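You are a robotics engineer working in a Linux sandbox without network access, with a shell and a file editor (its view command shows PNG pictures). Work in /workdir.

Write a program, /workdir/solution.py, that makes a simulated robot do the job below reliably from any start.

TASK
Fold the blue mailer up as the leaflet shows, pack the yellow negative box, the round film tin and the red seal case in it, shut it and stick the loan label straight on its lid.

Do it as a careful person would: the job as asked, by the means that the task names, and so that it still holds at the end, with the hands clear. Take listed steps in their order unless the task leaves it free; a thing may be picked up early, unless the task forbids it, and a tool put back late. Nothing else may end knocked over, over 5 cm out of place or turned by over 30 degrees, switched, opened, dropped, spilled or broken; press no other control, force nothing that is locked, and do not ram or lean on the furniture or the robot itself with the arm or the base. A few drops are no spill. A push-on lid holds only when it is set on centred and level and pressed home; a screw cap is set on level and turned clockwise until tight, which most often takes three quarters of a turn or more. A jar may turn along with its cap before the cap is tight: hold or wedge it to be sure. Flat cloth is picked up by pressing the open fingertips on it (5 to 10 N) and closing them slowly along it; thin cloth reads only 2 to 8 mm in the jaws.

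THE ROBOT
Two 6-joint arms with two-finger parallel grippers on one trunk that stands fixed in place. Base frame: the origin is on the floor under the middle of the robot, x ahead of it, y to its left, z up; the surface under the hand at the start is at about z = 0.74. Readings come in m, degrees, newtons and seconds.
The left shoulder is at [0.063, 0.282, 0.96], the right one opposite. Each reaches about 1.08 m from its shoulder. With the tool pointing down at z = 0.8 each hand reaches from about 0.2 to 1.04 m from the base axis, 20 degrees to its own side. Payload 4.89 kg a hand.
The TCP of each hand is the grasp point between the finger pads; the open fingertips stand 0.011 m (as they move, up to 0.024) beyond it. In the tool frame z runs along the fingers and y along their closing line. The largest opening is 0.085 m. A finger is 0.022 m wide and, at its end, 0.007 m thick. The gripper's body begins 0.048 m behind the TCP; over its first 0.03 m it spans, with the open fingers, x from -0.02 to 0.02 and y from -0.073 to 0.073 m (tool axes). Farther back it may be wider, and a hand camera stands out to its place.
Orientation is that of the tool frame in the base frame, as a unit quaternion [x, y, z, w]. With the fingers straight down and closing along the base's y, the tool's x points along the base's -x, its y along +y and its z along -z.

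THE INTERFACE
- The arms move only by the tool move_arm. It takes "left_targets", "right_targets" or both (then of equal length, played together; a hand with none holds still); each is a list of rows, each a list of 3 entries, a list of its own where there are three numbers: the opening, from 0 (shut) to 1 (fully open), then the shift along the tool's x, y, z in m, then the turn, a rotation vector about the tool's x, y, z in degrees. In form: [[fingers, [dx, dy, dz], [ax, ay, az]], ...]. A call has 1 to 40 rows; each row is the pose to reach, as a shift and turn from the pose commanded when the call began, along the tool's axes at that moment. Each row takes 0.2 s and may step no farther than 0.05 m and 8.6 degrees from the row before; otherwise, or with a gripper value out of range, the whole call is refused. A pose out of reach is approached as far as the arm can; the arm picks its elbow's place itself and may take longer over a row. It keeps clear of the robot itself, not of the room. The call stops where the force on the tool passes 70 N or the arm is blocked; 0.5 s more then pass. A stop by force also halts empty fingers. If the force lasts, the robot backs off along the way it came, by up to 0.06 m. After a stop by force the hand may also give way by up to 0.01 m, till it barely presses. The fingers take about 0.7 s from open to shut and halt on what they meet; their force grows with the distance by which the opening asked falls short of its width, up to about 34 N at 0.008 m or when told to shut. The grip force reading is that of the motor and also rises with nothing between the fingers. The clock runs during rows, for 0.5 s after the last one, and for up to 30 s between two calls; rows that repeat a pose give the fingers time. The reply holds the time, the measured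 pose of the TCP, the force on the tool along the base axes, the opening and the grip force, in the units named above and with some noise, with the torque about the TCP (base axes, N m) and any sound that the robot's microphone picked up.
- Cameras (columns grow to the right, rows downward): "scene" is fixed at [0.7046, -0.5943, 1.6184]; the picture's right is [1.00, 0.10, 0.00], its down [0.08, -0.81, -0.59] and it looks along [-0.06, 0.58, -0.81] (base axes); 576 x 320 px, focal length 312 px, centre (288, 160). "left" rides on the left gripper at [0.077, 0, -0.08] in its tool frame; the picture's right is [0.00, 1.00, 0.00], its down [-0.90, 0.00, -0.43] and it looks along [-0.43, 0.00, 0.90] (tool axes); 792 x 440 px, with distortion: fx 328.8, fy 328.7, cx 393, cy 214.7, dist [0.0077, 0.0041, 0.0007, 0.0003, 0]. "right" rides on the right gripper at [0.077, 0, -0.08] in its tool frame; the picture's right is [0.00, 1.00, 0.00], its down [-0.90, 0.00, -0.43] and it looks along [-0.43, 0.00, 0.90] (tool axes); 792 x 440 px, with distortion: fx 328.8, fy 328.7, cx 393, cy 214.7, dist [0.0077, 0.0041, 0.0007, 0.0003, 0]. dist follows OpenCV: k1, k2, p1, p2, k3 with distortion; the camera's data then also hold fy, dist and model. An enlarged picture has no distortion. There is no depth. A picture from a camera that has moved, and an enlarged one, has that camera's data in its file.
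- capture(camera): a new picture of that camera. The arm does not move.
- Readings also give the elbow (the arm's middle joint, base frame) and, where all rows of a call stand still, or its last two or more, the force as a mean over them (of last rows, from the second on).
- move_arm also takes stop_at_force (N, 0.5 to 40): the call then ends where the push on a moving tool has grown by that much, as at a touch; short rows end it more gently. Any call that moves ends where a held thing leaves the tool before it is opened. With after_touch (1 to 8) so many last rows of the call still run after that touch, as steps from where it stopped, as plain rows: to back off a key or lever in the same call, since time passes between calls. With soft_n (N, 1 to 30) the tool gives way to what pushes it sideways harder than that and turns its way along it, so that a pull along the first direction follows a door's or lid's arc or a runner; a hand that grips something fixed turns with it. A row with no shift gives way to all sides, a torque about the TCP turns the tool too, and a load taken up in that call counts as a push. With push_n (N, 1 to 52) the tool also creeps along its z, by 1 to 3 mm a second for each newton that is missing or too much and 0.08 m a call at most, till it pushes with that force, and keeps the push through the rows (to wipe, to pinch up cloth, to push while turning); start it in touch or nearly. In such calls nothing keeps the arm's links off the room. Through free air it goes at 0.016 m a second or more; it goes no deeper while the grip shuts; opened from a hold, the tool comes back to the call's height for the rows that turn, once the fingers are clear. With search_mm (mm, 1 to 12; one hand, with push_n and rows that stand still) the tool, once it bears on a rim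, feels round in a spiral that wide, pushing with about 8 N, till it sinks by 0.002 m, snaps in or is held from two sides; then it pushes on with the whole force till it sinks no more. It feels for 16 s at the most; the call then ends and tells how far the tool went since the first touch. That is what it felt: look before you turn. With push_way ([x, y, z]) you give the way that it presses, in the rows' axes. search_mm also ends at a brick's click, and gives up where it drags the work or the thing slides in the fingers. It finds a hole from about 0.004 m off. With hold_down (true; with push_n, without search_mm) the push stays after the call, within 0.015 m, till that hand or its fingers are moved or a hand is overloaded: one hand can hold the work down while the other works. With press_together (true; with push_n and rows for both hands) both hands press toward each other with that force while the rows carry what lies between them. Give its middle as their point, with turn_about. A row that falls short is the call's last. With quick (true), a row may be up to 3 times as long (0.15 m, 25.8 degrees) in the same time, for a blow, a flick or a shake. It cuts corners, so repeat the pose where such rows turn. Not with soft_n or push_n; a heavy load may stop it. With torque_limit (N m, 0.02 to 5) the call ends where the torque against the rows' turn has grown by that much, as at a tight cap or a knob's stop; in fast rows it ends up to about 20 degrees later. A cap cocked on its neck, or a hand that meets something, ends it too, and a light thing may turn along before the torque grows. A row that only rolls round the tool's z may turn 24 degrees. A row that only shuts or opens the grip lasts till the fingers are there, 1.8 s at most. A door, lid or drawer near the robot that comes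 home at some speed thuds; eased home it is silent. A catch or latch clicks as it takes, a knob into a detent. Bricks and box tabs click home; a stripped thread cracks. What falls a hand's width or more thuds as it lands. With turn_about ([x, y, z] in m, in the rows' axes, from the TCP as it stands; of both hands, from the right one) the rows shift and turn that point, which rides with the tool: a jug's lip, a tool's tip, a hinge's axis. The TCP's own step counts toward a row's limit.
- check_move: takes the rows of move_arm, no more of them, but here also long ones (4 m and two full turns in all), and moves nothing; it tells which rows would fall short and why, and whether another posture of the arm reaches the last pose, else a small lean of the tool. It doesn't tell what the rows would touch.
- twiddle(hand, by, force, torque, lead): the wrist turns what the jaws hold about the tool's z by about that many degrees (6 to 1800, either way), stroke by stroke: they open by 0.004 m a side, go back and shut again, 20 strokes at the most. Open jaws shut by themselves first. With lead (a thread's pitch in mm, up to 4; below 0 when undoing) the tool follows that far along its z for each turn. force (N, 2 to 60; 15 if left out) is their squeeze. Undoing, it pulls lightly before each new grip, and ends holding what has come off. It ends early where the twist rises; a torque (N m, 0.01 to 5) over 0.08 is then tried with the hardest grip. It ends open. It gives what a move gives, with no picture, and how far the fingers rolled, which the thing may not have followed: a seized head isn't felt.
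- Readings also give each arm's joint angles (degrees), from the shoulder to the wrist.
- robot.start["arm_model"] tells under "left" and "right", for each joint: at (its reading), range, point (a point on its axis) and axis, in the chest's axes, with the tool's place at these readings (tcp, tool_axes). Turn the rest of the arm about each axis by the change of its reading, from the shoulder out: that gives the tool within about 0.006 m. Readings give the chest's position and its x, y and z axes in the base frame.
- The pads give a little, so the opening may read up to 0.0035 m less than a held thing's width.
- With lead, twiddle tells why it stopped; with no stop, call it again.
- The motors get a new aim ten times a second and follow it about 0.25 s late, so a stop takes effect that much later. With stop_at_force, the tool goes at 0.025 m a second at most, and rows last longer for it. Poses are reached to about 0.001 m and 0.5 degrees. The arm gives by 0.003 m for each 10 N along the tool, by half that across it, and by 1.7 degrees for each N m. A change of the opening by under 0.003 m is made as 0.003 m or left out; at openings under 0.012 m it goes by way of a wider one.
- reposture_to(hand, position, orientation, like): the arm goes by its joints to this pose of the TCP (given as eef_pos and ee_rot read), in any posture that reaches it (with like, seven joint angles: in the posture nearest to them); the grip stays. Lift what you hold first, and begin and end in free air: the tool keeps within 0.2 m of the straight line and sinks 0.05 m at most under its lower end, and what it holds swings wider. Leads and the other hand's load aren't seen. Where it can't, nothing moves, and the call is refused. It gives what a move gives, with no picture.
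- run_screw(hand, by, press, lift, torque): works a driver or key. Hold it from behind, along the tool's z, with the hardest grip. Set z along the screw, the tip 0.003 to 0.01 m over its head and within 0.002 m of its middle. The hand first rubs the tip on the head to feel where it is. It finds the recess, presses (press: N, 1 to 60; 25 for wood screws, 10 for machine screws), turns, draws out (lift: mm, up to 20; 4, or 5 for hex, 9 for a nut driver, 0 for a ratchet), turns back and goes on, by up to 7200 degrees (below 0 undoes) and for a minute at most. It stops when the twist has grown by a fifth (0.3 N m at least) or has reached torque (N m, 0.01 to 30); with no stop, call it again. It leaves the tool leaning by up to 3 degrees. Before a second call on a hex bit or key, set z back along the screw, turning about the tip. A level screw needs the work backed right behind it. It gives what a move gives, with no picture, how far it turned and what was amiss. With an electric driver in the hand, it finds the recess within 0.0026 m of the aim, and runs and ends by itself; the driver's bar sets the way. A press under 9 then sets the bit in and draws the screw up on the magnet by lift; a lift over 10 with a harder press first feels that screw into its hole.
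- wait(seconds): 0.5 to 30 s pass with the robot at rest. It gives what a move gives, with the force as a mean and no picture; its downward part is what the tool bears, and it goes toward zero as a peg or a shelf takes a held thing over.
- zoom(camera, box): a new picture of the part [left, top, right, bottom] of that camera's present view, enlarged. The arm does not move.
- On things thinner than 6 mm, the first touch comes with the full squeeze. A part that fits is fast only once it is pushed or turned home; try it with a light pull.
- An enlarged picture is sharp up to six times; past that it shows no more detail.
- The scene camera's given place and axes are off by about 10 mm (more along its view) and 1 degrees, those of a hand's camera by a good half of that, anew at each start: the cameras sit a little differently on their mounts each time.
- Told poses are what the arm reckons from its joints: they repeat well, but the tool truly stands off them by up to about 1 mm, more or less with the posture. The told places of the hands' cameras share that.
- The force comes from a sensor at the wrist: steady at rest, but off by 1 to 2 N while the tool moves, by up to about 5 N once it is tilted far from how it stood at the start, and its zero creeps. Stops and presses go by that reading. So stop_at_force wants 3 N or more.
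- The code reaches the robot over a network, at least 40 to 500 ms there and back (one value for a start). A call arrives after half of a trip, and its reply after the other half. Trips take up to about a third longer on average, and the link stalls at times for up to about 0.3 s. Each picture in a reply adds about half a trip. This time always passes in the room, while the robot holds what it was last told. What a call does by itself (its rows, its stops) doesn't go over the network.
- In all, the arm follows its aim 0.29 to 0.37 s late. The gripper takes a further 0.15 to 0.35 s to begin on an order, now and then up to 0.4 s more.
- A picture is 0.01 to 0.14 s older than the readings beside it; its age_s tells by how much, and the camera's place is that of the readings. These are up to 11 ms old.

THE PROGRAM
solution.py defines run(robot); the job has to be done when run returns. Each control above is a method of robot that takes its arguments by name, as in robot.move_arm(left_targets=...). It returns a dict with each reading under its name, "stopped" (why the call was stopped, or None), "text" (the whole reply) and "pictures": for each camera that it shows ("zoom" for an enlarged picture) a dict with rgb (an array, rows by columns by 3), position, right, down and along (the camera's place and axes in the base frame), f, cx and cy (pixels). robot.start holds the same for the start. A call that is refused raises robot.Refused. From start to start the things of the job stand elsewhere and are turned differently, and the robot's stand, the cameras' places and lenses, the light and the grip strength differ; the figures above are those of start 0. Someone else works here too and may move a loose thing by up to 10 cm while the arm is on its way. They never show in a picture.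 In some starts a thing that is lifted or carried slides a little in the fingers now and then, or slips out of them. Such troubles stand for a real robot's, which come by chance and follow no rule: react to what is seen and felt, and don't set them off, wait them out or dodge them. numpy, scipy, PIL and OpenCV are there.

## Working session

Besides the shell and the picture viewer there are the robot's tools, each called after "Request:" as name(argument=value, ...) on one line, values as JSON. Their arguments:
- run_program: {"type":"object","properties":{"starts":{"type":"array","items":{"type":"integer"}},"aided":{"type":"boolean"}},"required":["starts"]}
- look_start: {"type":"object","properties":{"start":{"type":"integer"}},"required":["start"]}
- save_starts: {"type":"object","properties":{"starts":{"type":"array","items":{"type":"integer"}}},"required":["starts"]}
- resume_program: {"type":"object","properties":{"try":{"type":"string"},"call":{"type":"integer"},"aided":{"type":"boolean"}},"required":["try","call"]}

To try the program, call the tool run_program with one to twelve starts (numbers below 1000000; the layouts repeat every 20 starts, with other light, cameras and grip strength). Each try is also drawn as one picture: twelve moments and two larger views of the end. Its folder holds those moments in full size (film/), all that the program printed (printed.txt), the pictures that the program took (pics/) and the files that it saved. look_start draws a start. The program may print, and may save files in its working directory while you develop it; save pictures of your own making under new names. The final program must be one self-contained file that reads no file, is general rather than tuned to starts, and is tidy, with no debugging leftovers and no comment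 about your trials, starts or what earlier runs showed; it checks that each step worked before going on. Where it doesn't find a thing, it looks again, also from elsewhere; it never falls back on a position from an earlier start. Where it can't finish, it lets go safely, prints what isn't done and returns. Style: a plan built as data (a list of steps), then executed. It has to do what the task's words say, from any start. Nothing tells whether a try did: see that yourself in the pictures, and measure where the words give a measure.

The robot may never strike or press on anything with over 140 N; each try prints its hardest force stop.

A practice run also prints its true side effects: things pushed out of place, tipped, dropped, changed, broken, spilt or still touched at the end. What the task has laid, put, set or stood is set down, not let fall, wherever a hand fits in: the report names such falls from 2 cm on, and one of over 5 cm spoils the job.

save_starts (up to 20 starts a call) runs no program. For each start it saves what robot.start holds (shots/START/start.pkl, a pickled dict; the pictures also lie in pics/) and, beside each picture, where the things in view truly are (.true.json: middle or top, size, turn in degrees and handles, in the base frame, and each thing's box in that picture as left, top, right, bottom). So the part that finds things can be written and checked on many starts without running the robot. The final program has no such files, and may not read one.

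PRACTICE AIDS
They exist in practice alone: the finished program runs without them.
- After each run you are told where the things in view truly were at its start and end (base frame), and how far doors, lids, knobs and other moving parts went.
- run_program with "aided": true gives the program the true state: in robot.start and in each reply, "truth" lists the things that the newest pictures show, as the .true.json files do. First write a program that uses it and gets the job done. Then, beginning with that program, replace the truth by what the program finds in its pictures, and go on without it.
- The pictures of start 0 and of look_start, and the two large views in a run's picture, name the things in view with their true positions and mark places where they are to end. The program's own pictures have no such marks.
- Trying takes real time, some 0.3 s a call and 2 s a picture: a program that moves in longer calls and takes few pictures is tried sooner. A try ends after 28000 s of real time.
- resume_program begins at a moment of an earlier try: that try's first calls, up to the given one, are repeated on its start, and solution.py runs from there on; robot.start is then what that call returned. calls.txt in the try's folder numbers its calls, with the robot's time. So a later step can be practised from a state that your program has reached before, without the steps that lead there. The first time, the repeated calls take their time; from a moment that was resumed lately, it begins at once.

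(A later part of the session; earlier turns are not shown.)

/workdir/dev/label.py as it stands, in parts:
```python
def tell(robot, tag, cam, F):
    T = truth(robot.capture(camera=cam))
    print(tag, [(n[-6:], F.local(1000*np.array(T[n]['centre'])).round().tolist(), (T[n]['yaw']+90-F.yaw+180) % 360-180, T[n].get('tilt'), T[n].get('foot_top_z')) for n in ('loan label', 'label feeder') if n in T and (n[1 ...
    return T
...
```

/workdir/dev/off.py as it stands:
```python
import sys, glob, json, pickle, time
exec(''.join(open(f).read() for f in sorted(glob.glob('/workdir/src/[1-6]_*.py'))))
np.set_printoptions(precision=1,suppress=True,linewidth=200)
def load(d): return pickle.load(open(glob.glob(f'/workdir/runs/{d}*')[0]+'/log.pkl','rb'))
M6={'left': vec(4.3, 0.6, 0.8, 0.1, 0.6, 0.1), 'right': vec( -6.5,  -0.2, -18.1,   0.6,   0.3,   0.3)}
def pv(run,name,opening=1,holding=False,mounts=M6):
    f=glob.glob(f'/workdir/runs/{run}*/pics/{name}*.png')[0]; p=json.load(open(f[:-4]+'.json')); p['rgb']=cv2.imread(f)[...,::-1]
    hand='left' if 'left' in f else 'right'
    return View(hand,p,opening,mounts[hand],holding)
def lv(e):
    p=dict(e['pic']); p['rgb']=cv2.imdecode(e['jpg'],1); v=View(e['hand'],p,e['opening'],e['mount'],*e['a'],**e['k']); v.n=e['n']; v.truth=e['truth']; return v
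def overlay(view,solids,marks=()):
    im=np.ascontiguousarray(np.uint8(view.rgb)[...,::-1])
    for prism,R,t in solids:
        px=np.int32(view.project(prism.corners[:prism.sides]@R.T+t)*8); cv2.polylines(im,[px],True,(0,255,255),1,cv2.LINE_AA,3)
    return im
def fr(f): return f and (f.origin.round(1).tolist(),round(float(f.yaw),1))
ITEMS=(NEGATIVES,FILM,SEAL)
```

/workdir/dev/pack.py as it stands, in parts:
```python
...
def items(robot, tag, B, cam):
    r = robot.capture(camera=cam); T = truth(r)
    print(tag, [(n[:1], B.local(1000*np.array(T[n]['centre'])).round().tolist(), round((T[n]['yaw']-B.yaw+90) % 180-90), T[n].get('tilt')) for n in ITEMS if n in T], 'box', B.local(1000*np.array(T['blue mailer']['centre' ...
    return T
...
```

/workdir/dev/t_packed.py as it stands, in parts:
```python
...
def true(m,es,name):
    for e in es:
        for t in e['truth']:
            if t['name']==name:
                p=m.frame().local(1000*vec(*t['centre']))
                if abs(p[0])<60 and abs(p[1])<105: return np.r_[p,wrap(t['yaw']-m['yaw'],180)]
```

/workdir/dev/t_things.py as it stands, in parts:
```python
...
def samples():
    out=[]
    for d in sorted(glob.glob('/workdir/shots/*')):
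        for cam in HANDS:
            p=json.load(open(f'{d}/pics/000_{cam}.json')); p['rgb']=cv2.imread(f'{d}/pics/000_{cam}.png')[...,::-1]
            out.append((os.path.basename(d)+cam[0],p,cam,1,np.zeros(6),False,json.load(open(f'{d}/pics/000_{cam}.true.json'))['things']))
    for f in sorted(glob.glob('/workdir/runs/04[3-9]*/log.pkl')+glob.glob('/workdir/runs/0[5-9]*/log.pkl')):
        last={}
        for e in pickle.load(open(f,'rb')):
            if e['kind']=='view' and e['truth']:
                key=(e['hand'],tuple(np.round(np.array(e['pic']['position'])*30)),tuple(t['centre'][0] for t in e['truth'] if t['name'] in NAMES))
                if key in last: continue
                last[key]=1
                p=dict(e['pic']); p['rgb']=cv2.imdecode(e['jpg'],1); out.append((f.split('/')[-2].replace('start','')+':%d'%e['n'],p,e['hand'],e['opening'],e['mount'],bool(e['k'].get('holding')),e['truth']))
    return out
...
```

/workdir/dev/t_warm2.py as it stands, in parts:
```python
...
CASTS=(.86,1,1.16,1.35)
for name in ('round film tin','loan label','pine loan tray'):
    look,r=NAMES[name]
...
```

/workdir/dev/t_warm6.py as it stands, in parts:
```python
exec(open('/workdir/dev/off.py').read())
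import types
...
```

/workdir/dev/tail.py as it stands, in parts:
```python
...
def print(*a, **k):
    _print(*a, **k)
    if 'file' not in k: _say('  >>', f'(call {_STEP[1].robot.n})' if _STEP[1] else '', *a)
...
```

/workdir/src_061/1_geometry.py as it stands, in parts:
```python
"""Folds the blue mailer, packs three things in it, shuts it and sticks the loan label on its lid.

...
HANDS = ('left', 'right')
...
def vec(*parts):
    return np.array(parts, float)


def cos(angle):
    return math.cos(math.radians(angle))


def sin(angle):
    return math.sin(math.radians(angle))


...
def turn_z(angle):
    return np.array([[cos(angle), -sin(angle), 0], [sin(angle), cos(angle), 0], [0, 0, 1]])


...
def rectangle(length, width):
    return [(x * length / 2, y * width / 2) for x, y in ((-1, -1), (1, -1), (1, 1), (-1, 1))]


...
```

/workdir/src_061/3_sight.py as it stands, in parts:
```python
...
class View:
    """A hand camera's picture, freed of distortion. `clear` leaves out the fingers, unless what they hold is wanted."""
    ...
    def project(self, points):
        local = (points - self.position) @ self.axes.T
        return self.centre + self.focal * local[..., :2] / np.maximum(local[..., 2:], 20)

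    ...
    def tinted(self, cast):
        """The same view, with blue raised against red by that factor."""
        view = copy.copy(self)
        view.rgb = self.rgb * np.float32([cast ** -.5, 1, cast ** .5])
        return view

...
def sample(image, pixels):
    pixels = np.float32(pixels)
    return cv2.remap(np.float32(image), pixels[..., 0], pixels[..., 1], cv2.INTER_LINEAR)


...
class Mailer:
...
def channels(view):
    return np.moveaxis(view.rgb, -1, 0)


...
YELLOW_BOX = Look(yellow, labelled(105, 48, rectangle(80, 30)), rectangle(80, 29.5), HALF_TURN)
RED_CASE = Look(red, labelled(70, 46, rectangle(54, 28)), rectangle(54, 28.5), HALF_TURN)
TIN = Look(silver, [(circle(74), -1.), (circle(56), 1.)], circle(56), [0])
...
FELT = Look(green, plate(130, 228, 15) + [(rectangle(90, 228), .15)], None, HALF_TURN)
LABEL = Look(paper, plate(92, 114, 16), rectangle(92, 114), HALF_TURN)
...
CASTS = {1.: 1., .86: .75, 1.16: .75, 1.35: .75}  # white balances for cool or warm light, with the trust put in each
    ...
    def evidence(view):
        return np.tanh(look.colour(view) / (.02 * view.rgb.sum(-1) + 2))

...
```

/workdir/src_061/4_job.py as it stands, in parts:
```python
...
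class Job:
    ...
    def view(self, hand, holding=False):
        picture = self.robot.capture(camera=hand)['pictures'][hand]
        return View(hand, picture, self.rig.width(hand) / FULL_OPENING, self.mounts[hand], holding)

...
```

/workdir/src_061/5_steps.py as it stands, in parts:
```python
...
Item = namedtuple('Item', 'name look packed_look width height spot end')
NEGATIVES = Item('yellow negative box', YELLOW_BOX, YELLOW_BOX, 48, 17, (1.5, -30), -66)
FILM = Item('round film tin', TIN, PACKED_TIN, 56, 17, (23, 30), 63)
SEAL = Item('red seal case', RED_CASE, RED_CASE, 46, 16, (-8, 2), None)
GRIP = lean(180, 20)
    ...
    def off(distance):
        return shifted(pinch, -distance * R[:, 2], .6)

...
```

View /tmp/m1.png

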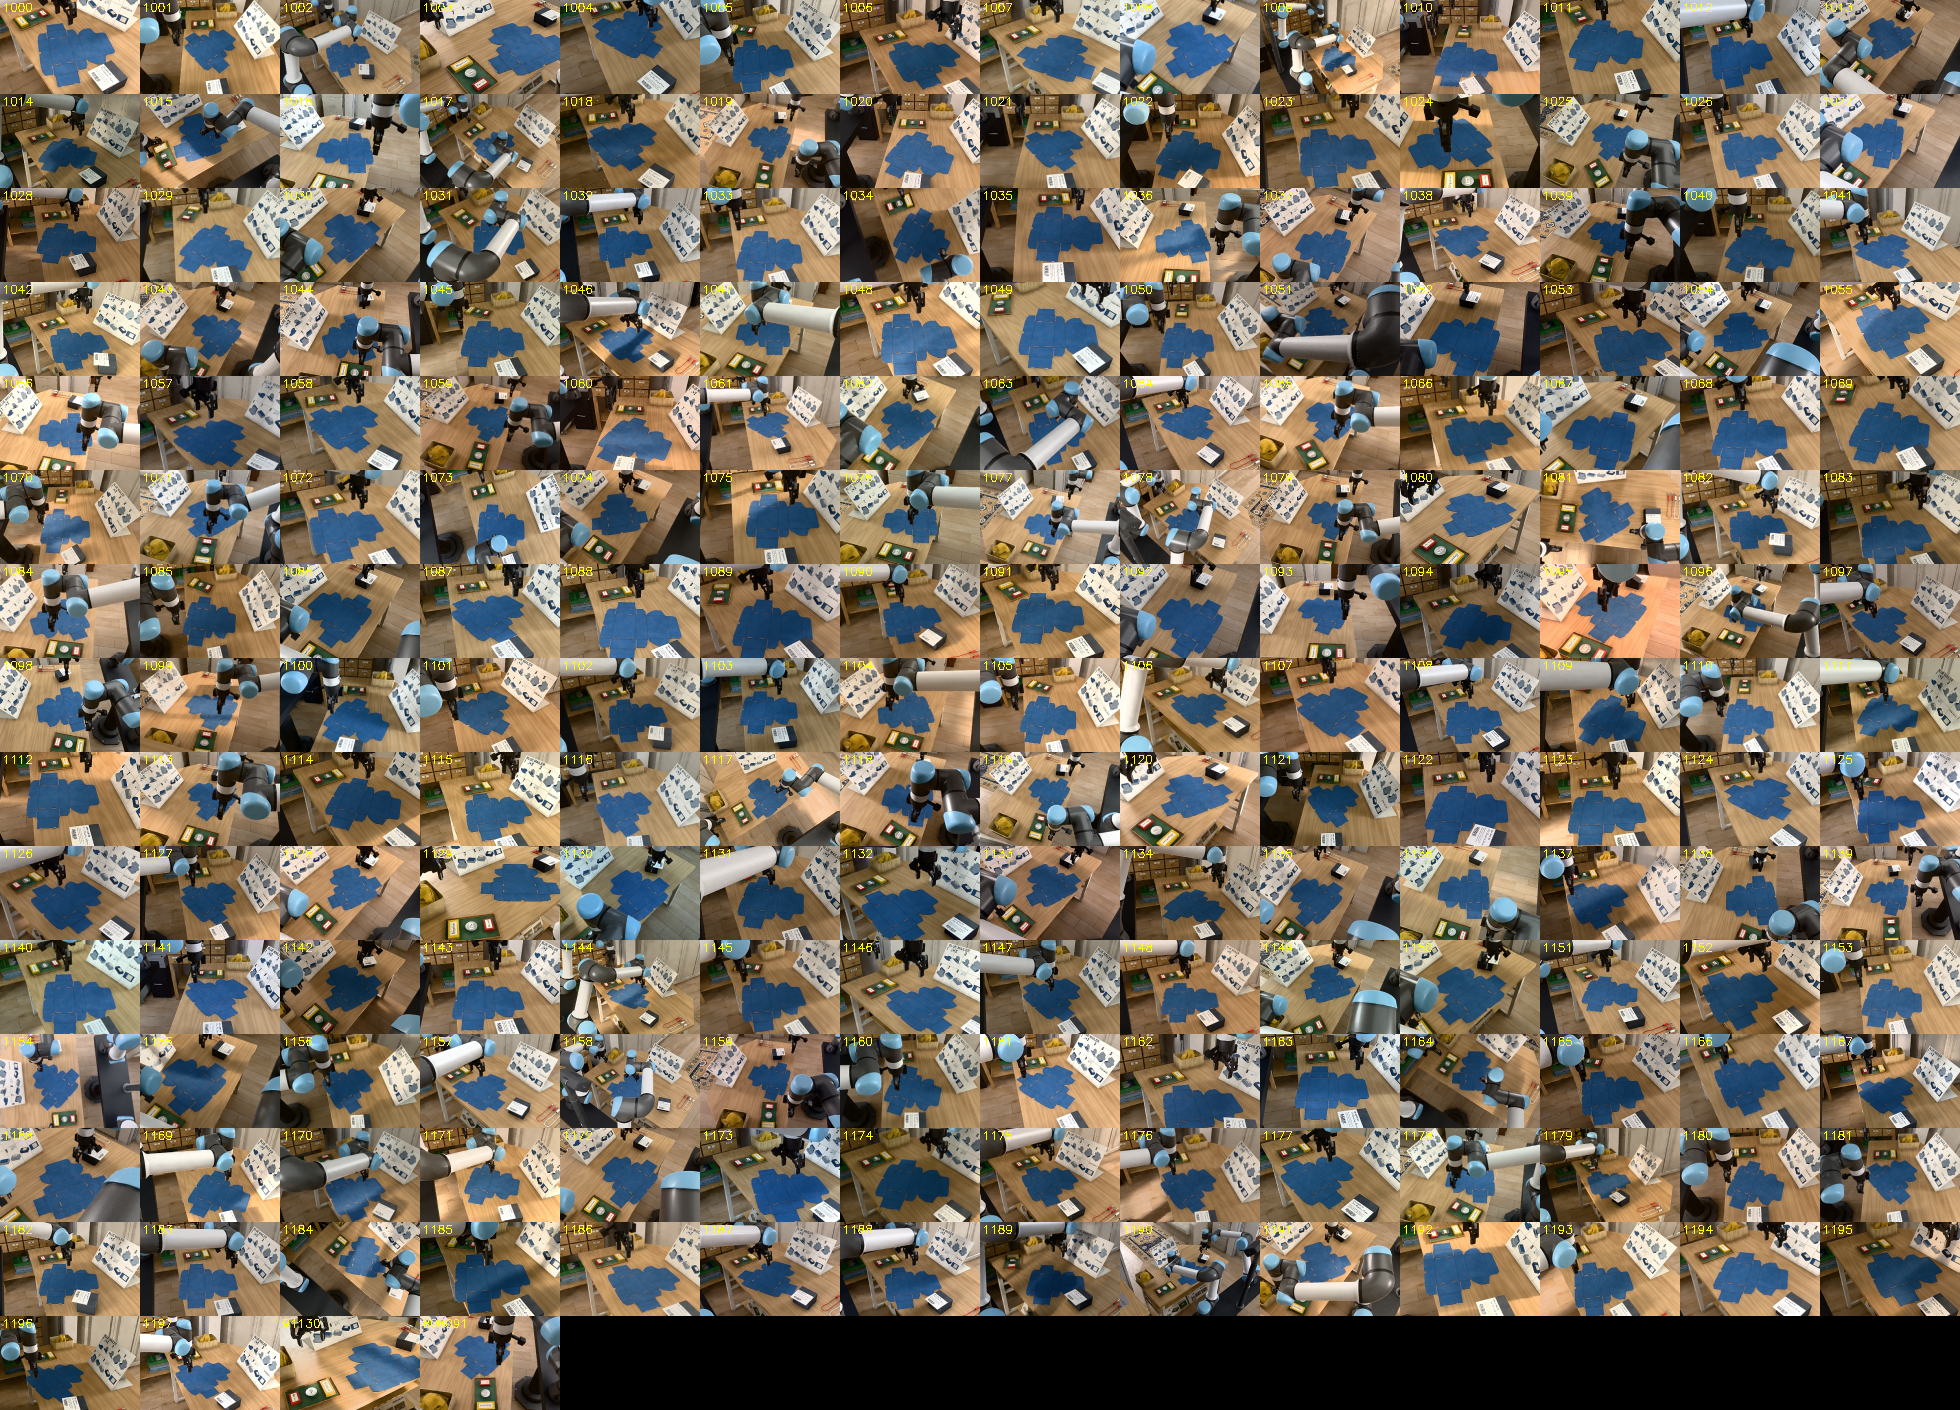

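```bash
cd /workdir && cat > dev/t_light.py <<'EOF'
exec(open('/workdir/dev/off.py').read())
import os
RAD={'yellow negative box':52,'red seal case':40,'round film tin':28,'loan label':70,'pine loan tray':120}
Z={'left':np.zeros(6),'right':np.zeros(6)}
def shot(s,cam):
    d=f'/workdir/shots/{s}'; p=json.load(open(f'{d}/pics/000_{cam}.json')); p['rgb']=cv2.imread(f'{d}/pics/000_{cam}.png')[...,::-1]
    return View(cam,p,1,np.zeros(6)),json.load(open(f'{d}/pics/000_{cam}.true.json'))['things']
STARTS=sorted(int(os.path.basename(d)) for d in glob.glob('/workdir/shots/*'))
def top_of(t): return vec(t['centre'][0]*1000,t['centre'][1]*1000,1000*t['foot_top_z'][1] if 'tray' not in t['name'] else 745)
def cases(name):
    for s in STARTS:
        for cam in HANDS:
            truth=json.load(open(f'/workdir/shots/{s}/pics/000_{cam}.true.json'))['things']
            t=[t for t in truth if t['name']==name]
            if not t: continue
            top=top_of(t[0]); v,_=shot(s,cam); r=RAD[name]
            ring=top+np.array([(r*cos(a),r*sin(a),0) for a in range(0,360,30)])
            if sample(v.clear,v.project(ring)[None]).min()<.9 or np.linalg.norm(v.position-top)>540: continue
            yield f'{s}{cam[0]}',v,top,t[0]
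    if 'label' not in name:
        top={'yellow negative box':vec(664,367,762),'red seal case':vec(678,529,761),'round film tin':vec(671,448,762),'pine loan tray':vec(671,447,745)}[name]
        for n in (262,264,268,270,286): yield f'91130:{n}',pv('061_start91130',f'{n}_left',1,False,Z),top,{'yaw':175}
def score_map(views,evidence,shapes,around,radius,yaws,cell=2):
    half = int(max(np.linalg.norm(outline, axis=1).max() for outline, _ in shapes) / cell) + 1
    ticks = np.arange(-(radius // cell) - half, radius // cell + half + 1) * cell
    x, y = np.meshgrid(around[0] + ticks, around[1] + ticks, indexing='ij')
    level = np.dstack([x, y, 0 * x + around[2]])
    seen = sum(sample(evidence(view) * view.clear, view.project(level)) for view in views)
    count = sum(sample(view.clear, view.project(level)) for view in views)
    seen, count = seen / np.maximum(count, 1), np.minimum(count, 1)
    best=-1
    for yaw in yaws:
        pattern = np.zeros((2 * half + 1,) * 2, np.float32)
        for outline, weight in shapes:
            corners = (np.array(outline) @ turn_z(yaw)[:2, :2].T)[:, ::-1] / cell + half
            cv2.fillConvexPoly(pattern, np.int32(corners * 8), weight, shift=3)
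        pattern /= abs(pattern).sum()
        scores = cv2.matchTemplate(seen, pattern, cv2.TM_CCORR)
        scores /= np.maximum(cv2.matchTemplate(count, abs(pattern), cv2.TM_CCORR), .6) ** .7
        best=np.maximum(best,scores)
    return best,np.hypot(x-around[0],y-around[1])[half:-half,half:-half]
def old_evidence(look): return lambda view: np.tanh(look.colour(view) / (.02 * view.rgb.sum(-1) + 2))
def evaluate(C,evidence,shapes,yaws,casts={1.:1.},far=48,radius=220,show=6,near=30):
    T=[];F=[]
    for tag,v,top,t in C:
        ms=[(score_map([v.tinted(c)],evidence,shapes,top,radius,yaws),w) for c,w in casts.items()]
        m=np.max([a*w for (a,d),w in ms],0); d=ms[0][0][1]
        T.append(m[d<near].max()); F.append(m[d>far].max())
    T,F=np.array(T),np.array(F)
    print('  true min/p2/p10/med',np.percentile(T,[0,2,10,50]).round(2).tolist(),' false med/p90/p98/max',np.percentile(F,[50,90,98,100]).round(2).tolist(),'beaten',(F>T).sum(),'of',len(T))
    print('  worst',[(C[k][0],round(float(T[k]),2),round(float(F[k]),2)) for k in np.argsort(T)[:show]],flush=True)
    return T,F
def crops(C,order,out,size=90,n=40):
    ims=[]
    for k in order[:n]:
        tag,v,top,t=C[k]; x,y=np.meshgrid(np.linspace(-size,size,140),np.linspace(size,-size,140))
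        im=np.uint8(sample(v.rgb,v.project(top+np.dstack([x,y,0*x]))))[...,::-1].copy(); cv2.putText(im,tag,(2,11),0,.4,(255,0,255),1); ims.append(im)
    ims+=[0*ims[0]]*(-len(ims)%10)
    im=np.vstack([np.hstack(ims[i:i+10]) for i in range(0,len(ims),10)])
    if out: cv2.imwrite(out,im)
    return im
EOF
cat > /tmp/a.py <<'EOF'
exec(open('/workdir/dev/t_light.py').read())
cv2.setNumThreads(1)
ims=[]
L={'yellow negative box':YELLOW_BOX,'red seal case':RED_CASE,'round film tin':TIN,'loan label':LABEL,'pine loan tray':FELT}
for name in ([*L][:3] if sys.argv[1]=='a' else [*L][3:]):
    look=L[name]; C=list(cases(name)); print(name,len(C))
    T,F=evaluate(C,old_evidence(look),look.shapes,look.yaws[::2] if len(look.yaws)>1 else look.yaws,CASTS if name in('round film tin','loan label') else {1.:1.},far=max(48,RAD[name]),near=35 if 'tray' in name else 30)
    ims.append(crops(C,np.argsort(T),None,max(70,RAD[name]*1.3),20))
cv2.imwrite(f'/tmp/m_{sys.argv[1]}.png',np.vstack(ims))
EOF
(time python3 /tmp/a.py a > /tmp/a.txt) & (python3 /tmp/a.py b > /tmp/b.txt); wait; cat /tmp/a.txt /tmp/b.txt; python3 -c "
import cv2,numpy as np
cv2.imwrite('/tmp/m1.png',np.vstack([cv2.imread('/tmp/m_a.png'),cv2.imread('/tmp/m_b.png')]))"
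```

```text
yellow negative box 175
  true min/p2/p10/med [0.26, 0.39, 0.57, 0.75]  false med/p90/p98/max [0.43, 0.49, 0.55, 0.57] beaten 9 of 175
  worst [('91130:270', 0.26, 0.46), ('91130:264', 0.37, 0.45), ('1070l', 0.38, 0.42), ('91130:262', 0.39, 0.44), ('91130l', 0.4, 0.46), ('1197l', 0.4, 0.4)]
red seal case 145
  true min/p2/p10/med [0.43, 0.62, 0.69, 0.79]  false med/p90/p98/max [0.39, 0.49, 0.54, 0.57] beaten 0 of 145
  worst [('1005l', 0.43, 0.33), ('305l', 0.56, 0.43), ('1065l', 0.6, 0.5), ('1066l', 0.62, 0.37), ('1145l', 0.63, 0.46), ('1018l', 0.63, 0.41)]
round film tin 218
  true min/p2/p10/med [0.57, 0.68, 0.78, 0.87]  false med/p90/p98/max [0.41, 0.47, 0.57, 0.59] beaten 0 of 218
  worst [('11l', 0.57, 0.4), ('1171l', 0.61, 0.35), ('808091l', 0.65, 0.36), ('1065l', 0.67, 0.38), ('1095l', 0.67, 0.37), ('1139l', 0.69, 0.49)]
loan label 70
  true min/p2/p10/med [0.69, 0.7, 0.76, 0.8]  false med/p90/p98/max [0.34, 0.42, 0.46, 0.5] beaten 0 of 70
  worst [('1083r', 0.69, 0.31), ('6r', 0.69, 0.37), ('303r', 0.73, 0.37), ('1052r', 0.73, 0.32), ('1023r', 0.75, 0.31), ('0r', 0.75, 0.44)]
pine loan tray 63
  true min/p2/p10/med [0.53, 0.54, 0.56, 0.65]  false med/p90/p98/max [0.31, 0.42, 0.46, 0.46] beaten 0 of 63
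  worst [('1055l', 0.53, 0.37), ('91130:264', 0.54, 0.33), ('91130:262', 0.55, 0.29), ('1030l', 0.55, 0.29), ('91130:286', 0.55, 0.27), ('91130:268', 0.56, 0.24)]
real	1m48.339s
user	1m38.602s
sys	0m2.974s
```

View /tmp/m1.png

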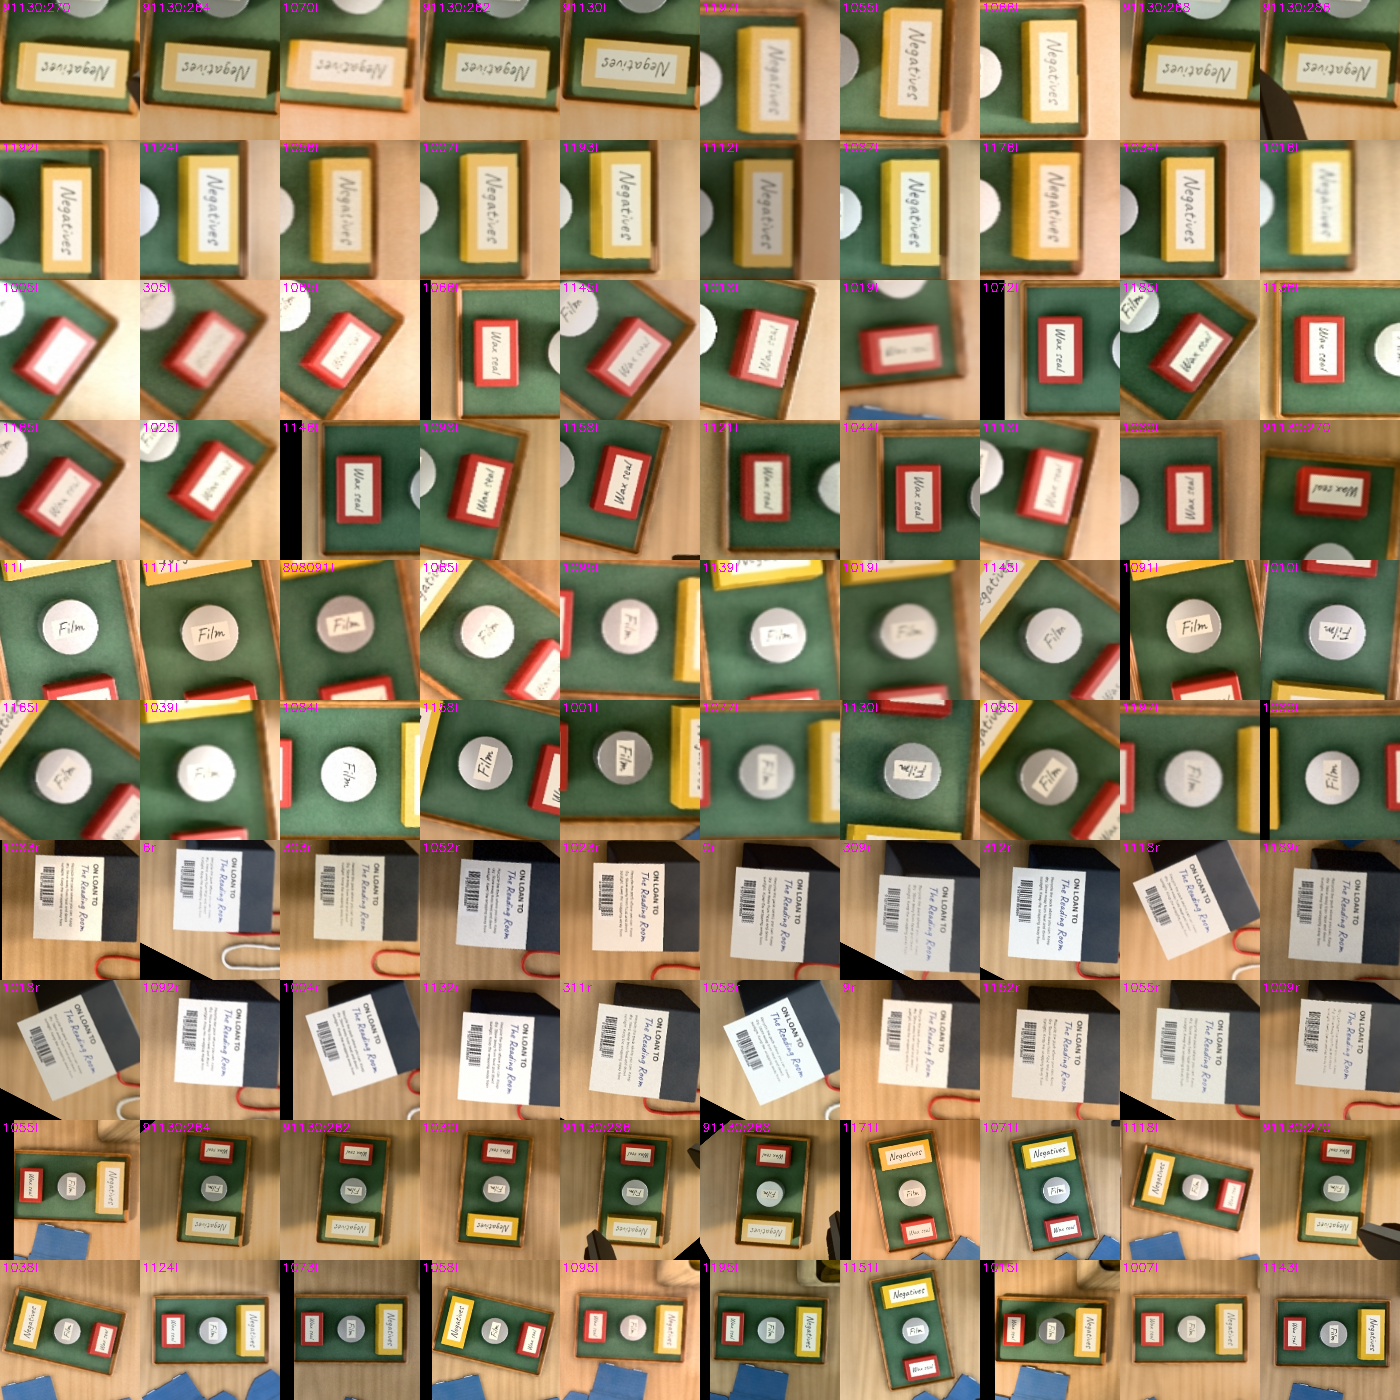

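```bash
cd /workdir && cat > /tmp/a.py <<'EOF'
exec(open('/workdir/dev/t_light.py').read())
cv2.setNumThreads(1)
def soft(x,view): return np.tanh(x/(.02*view.rgb.sum(-1)+2))
def three(colour,w=.66,dim=70):
    def ev(view):
        hi=view.rgb.max(-1); c=colour(view)
        white=np.minimum(np.minimum(view.rgb.min(-1)-w*hi,.3*(hi-dim)),-c)
        return soft(c.clip(0),view)-soft(white.clip(0),view)
    return ev
def yel(k,o=8):
    def f(view):
        r,g,b=channels(view); return np.minimum(r,g)-k*b-o
    return f
def rd(k,o=5):
    def f(view):
        r,g,b=channels(view); return r-k*np.maximum(g,b)-o
    return f
def rd2(k,o=5):
    def f(view):
        r,g,b=channels(view); return np.minimum(r-k*np.maximum(g,b)-o, 2*(b+.35*(r-b)-g))
    return f
if sys.argv[1]=='a':
    C=list(cases('yellow negative box')); sh=lambda ring:[(rectangle(113,56),ring),(rectangle(105,48),1.),(rectangle(80,30),-1.)]
    for k in (1.2,1.3,1.4):
        print('yellow',k); evaluate(C,three(yel(k)),sh(0.),range(-90,90,6),far=52,radius=200)
else:
    C=list(cases('red seal case')); sh=[(rectangle(70,46),1.),(rectangle(54,28),-1.)]
    for f,k in ((rd,1.3),(rd,1.4),(rd2,1.2),(rd2,1.3)):
        print('red',f.__name__,k); evaluate(C,three(f(k)),sh,range(-90,90,6),radius=200)
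EOF
(time python3 /tmp/a.py a > /tmp/a.txt) & (python3 /tmp/a.py b > /tmp/b.txt); wait; cat /tmp/a.txt /tmp/b.txt
```

```text
yellow 1.2
  true min/p2/p10/med [0.29, 0.68, 0.72, 0.82]  false med/p90/p98/max [0.41, 0.49, 0.57, 0.67] beaten 1 of 175
  worst [('91130:270', 0.29, 0.49), ('1150l', 0.65, 0.46), ('1040l', 0.65, 0.52), ('1144l', 0.68, 0.4), ('1179l', 0.68, 0.49), ('1099l', 0.69, 0.46)]
yellow 1.3
  true min/p2/p10/med [0.26, 0.77, 0.81, 0.87]  false med/p90/p98/max [0.41, 0.49, 0.54, 0.65] beaten 1 of 175
  worst [('91130:270', 0.26, 0.51), ('1070l', 0.57, 0.41), ('1099l', 0.76, 0.46), ('1031l', 0.77, 0.44), ('1150l', 0.77, 0.49), ('311l', 0.77, 0.65)]
yellow 1.4
  true min/p2/p10/med [0.24, 0.71, 0.82, 0.87]  false med/p90/p98/max [0.4, 0.46, 0.52, 0.61] beaten 1 of 175
  worst [('91130:270', 0.24, 0.5), ('1070l', 0.48, 0.38), ('1066l', 0.6, 0.41), ('91130:286', 0.7, 0.47), ('91130:264', 0.73, 0.46), ('1055l', 0.73, 0.42)]
red rd 1.3
  true min/p2/p10/med [0.72, 0.73, 0.77, 0.84]  false med/p90/p98/max [0.41, 0.54, 0.59, 0.63] beaten 0 of 145
  worst [('1080l', 0.72, 0.54), ('1066l', 0.72, 0.49), ('1072l', 0.72, 0.38), ('311l', 0.73, 0.37), ('1031l', 0.73, 0.36), ('1099l', 0.73, 0.37)]
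red rd 1.4
  true min/p2/p10/med [0.62, 0.73, 0.76, 0.84]  false med/p90/p98/max [0.38, 0.45, 0.5, 0.57] beaten 0 of 145
  worst [('1005l', 0.62, 0.41), ('1066l', 0.71, 0.44), ('1072l', 0.72, 0.38), ('311l', 0.73, 0.37), ('1080l', 0.73, 0.48), ('1051l', 0.73, 0.38)]
red rd2 1.2
  true min/p2/p10/med [0.66, 0.67, 0.71, 0.78]  false med/p90/p98/max [0.37, 0.41, 0.44, 0.48] beaten 0 of 145
  worst [('1080l', 0.66, 0.35), ('1099l', 0.66, 0.34), ('1044l', 0.66, 0.36), ('1072l', 0.67, 0.38), ('1019l', 0.69, 0.24), ('1066l', 0.69, 0.37)]
red rd2 1.3
  true min/p2/p10/med [0.7, 0.7, 0.74, 0.81]  false med/p90/p98/max [0.37, 0.41, 0.44, 0.48] beaten 0 of 145
  worst [('1072l', 0.7, 0.38), ('1044l', 0.7, 0.36), ('1080l', 0.7, 0.34), ('1099l', 0.7, 0.34), ('1066l', 0.71, 0.37), ('311l', 0.71, 0.37)]
real	1m9.922s
user	1m6.977s
sys	0m1.196s
```

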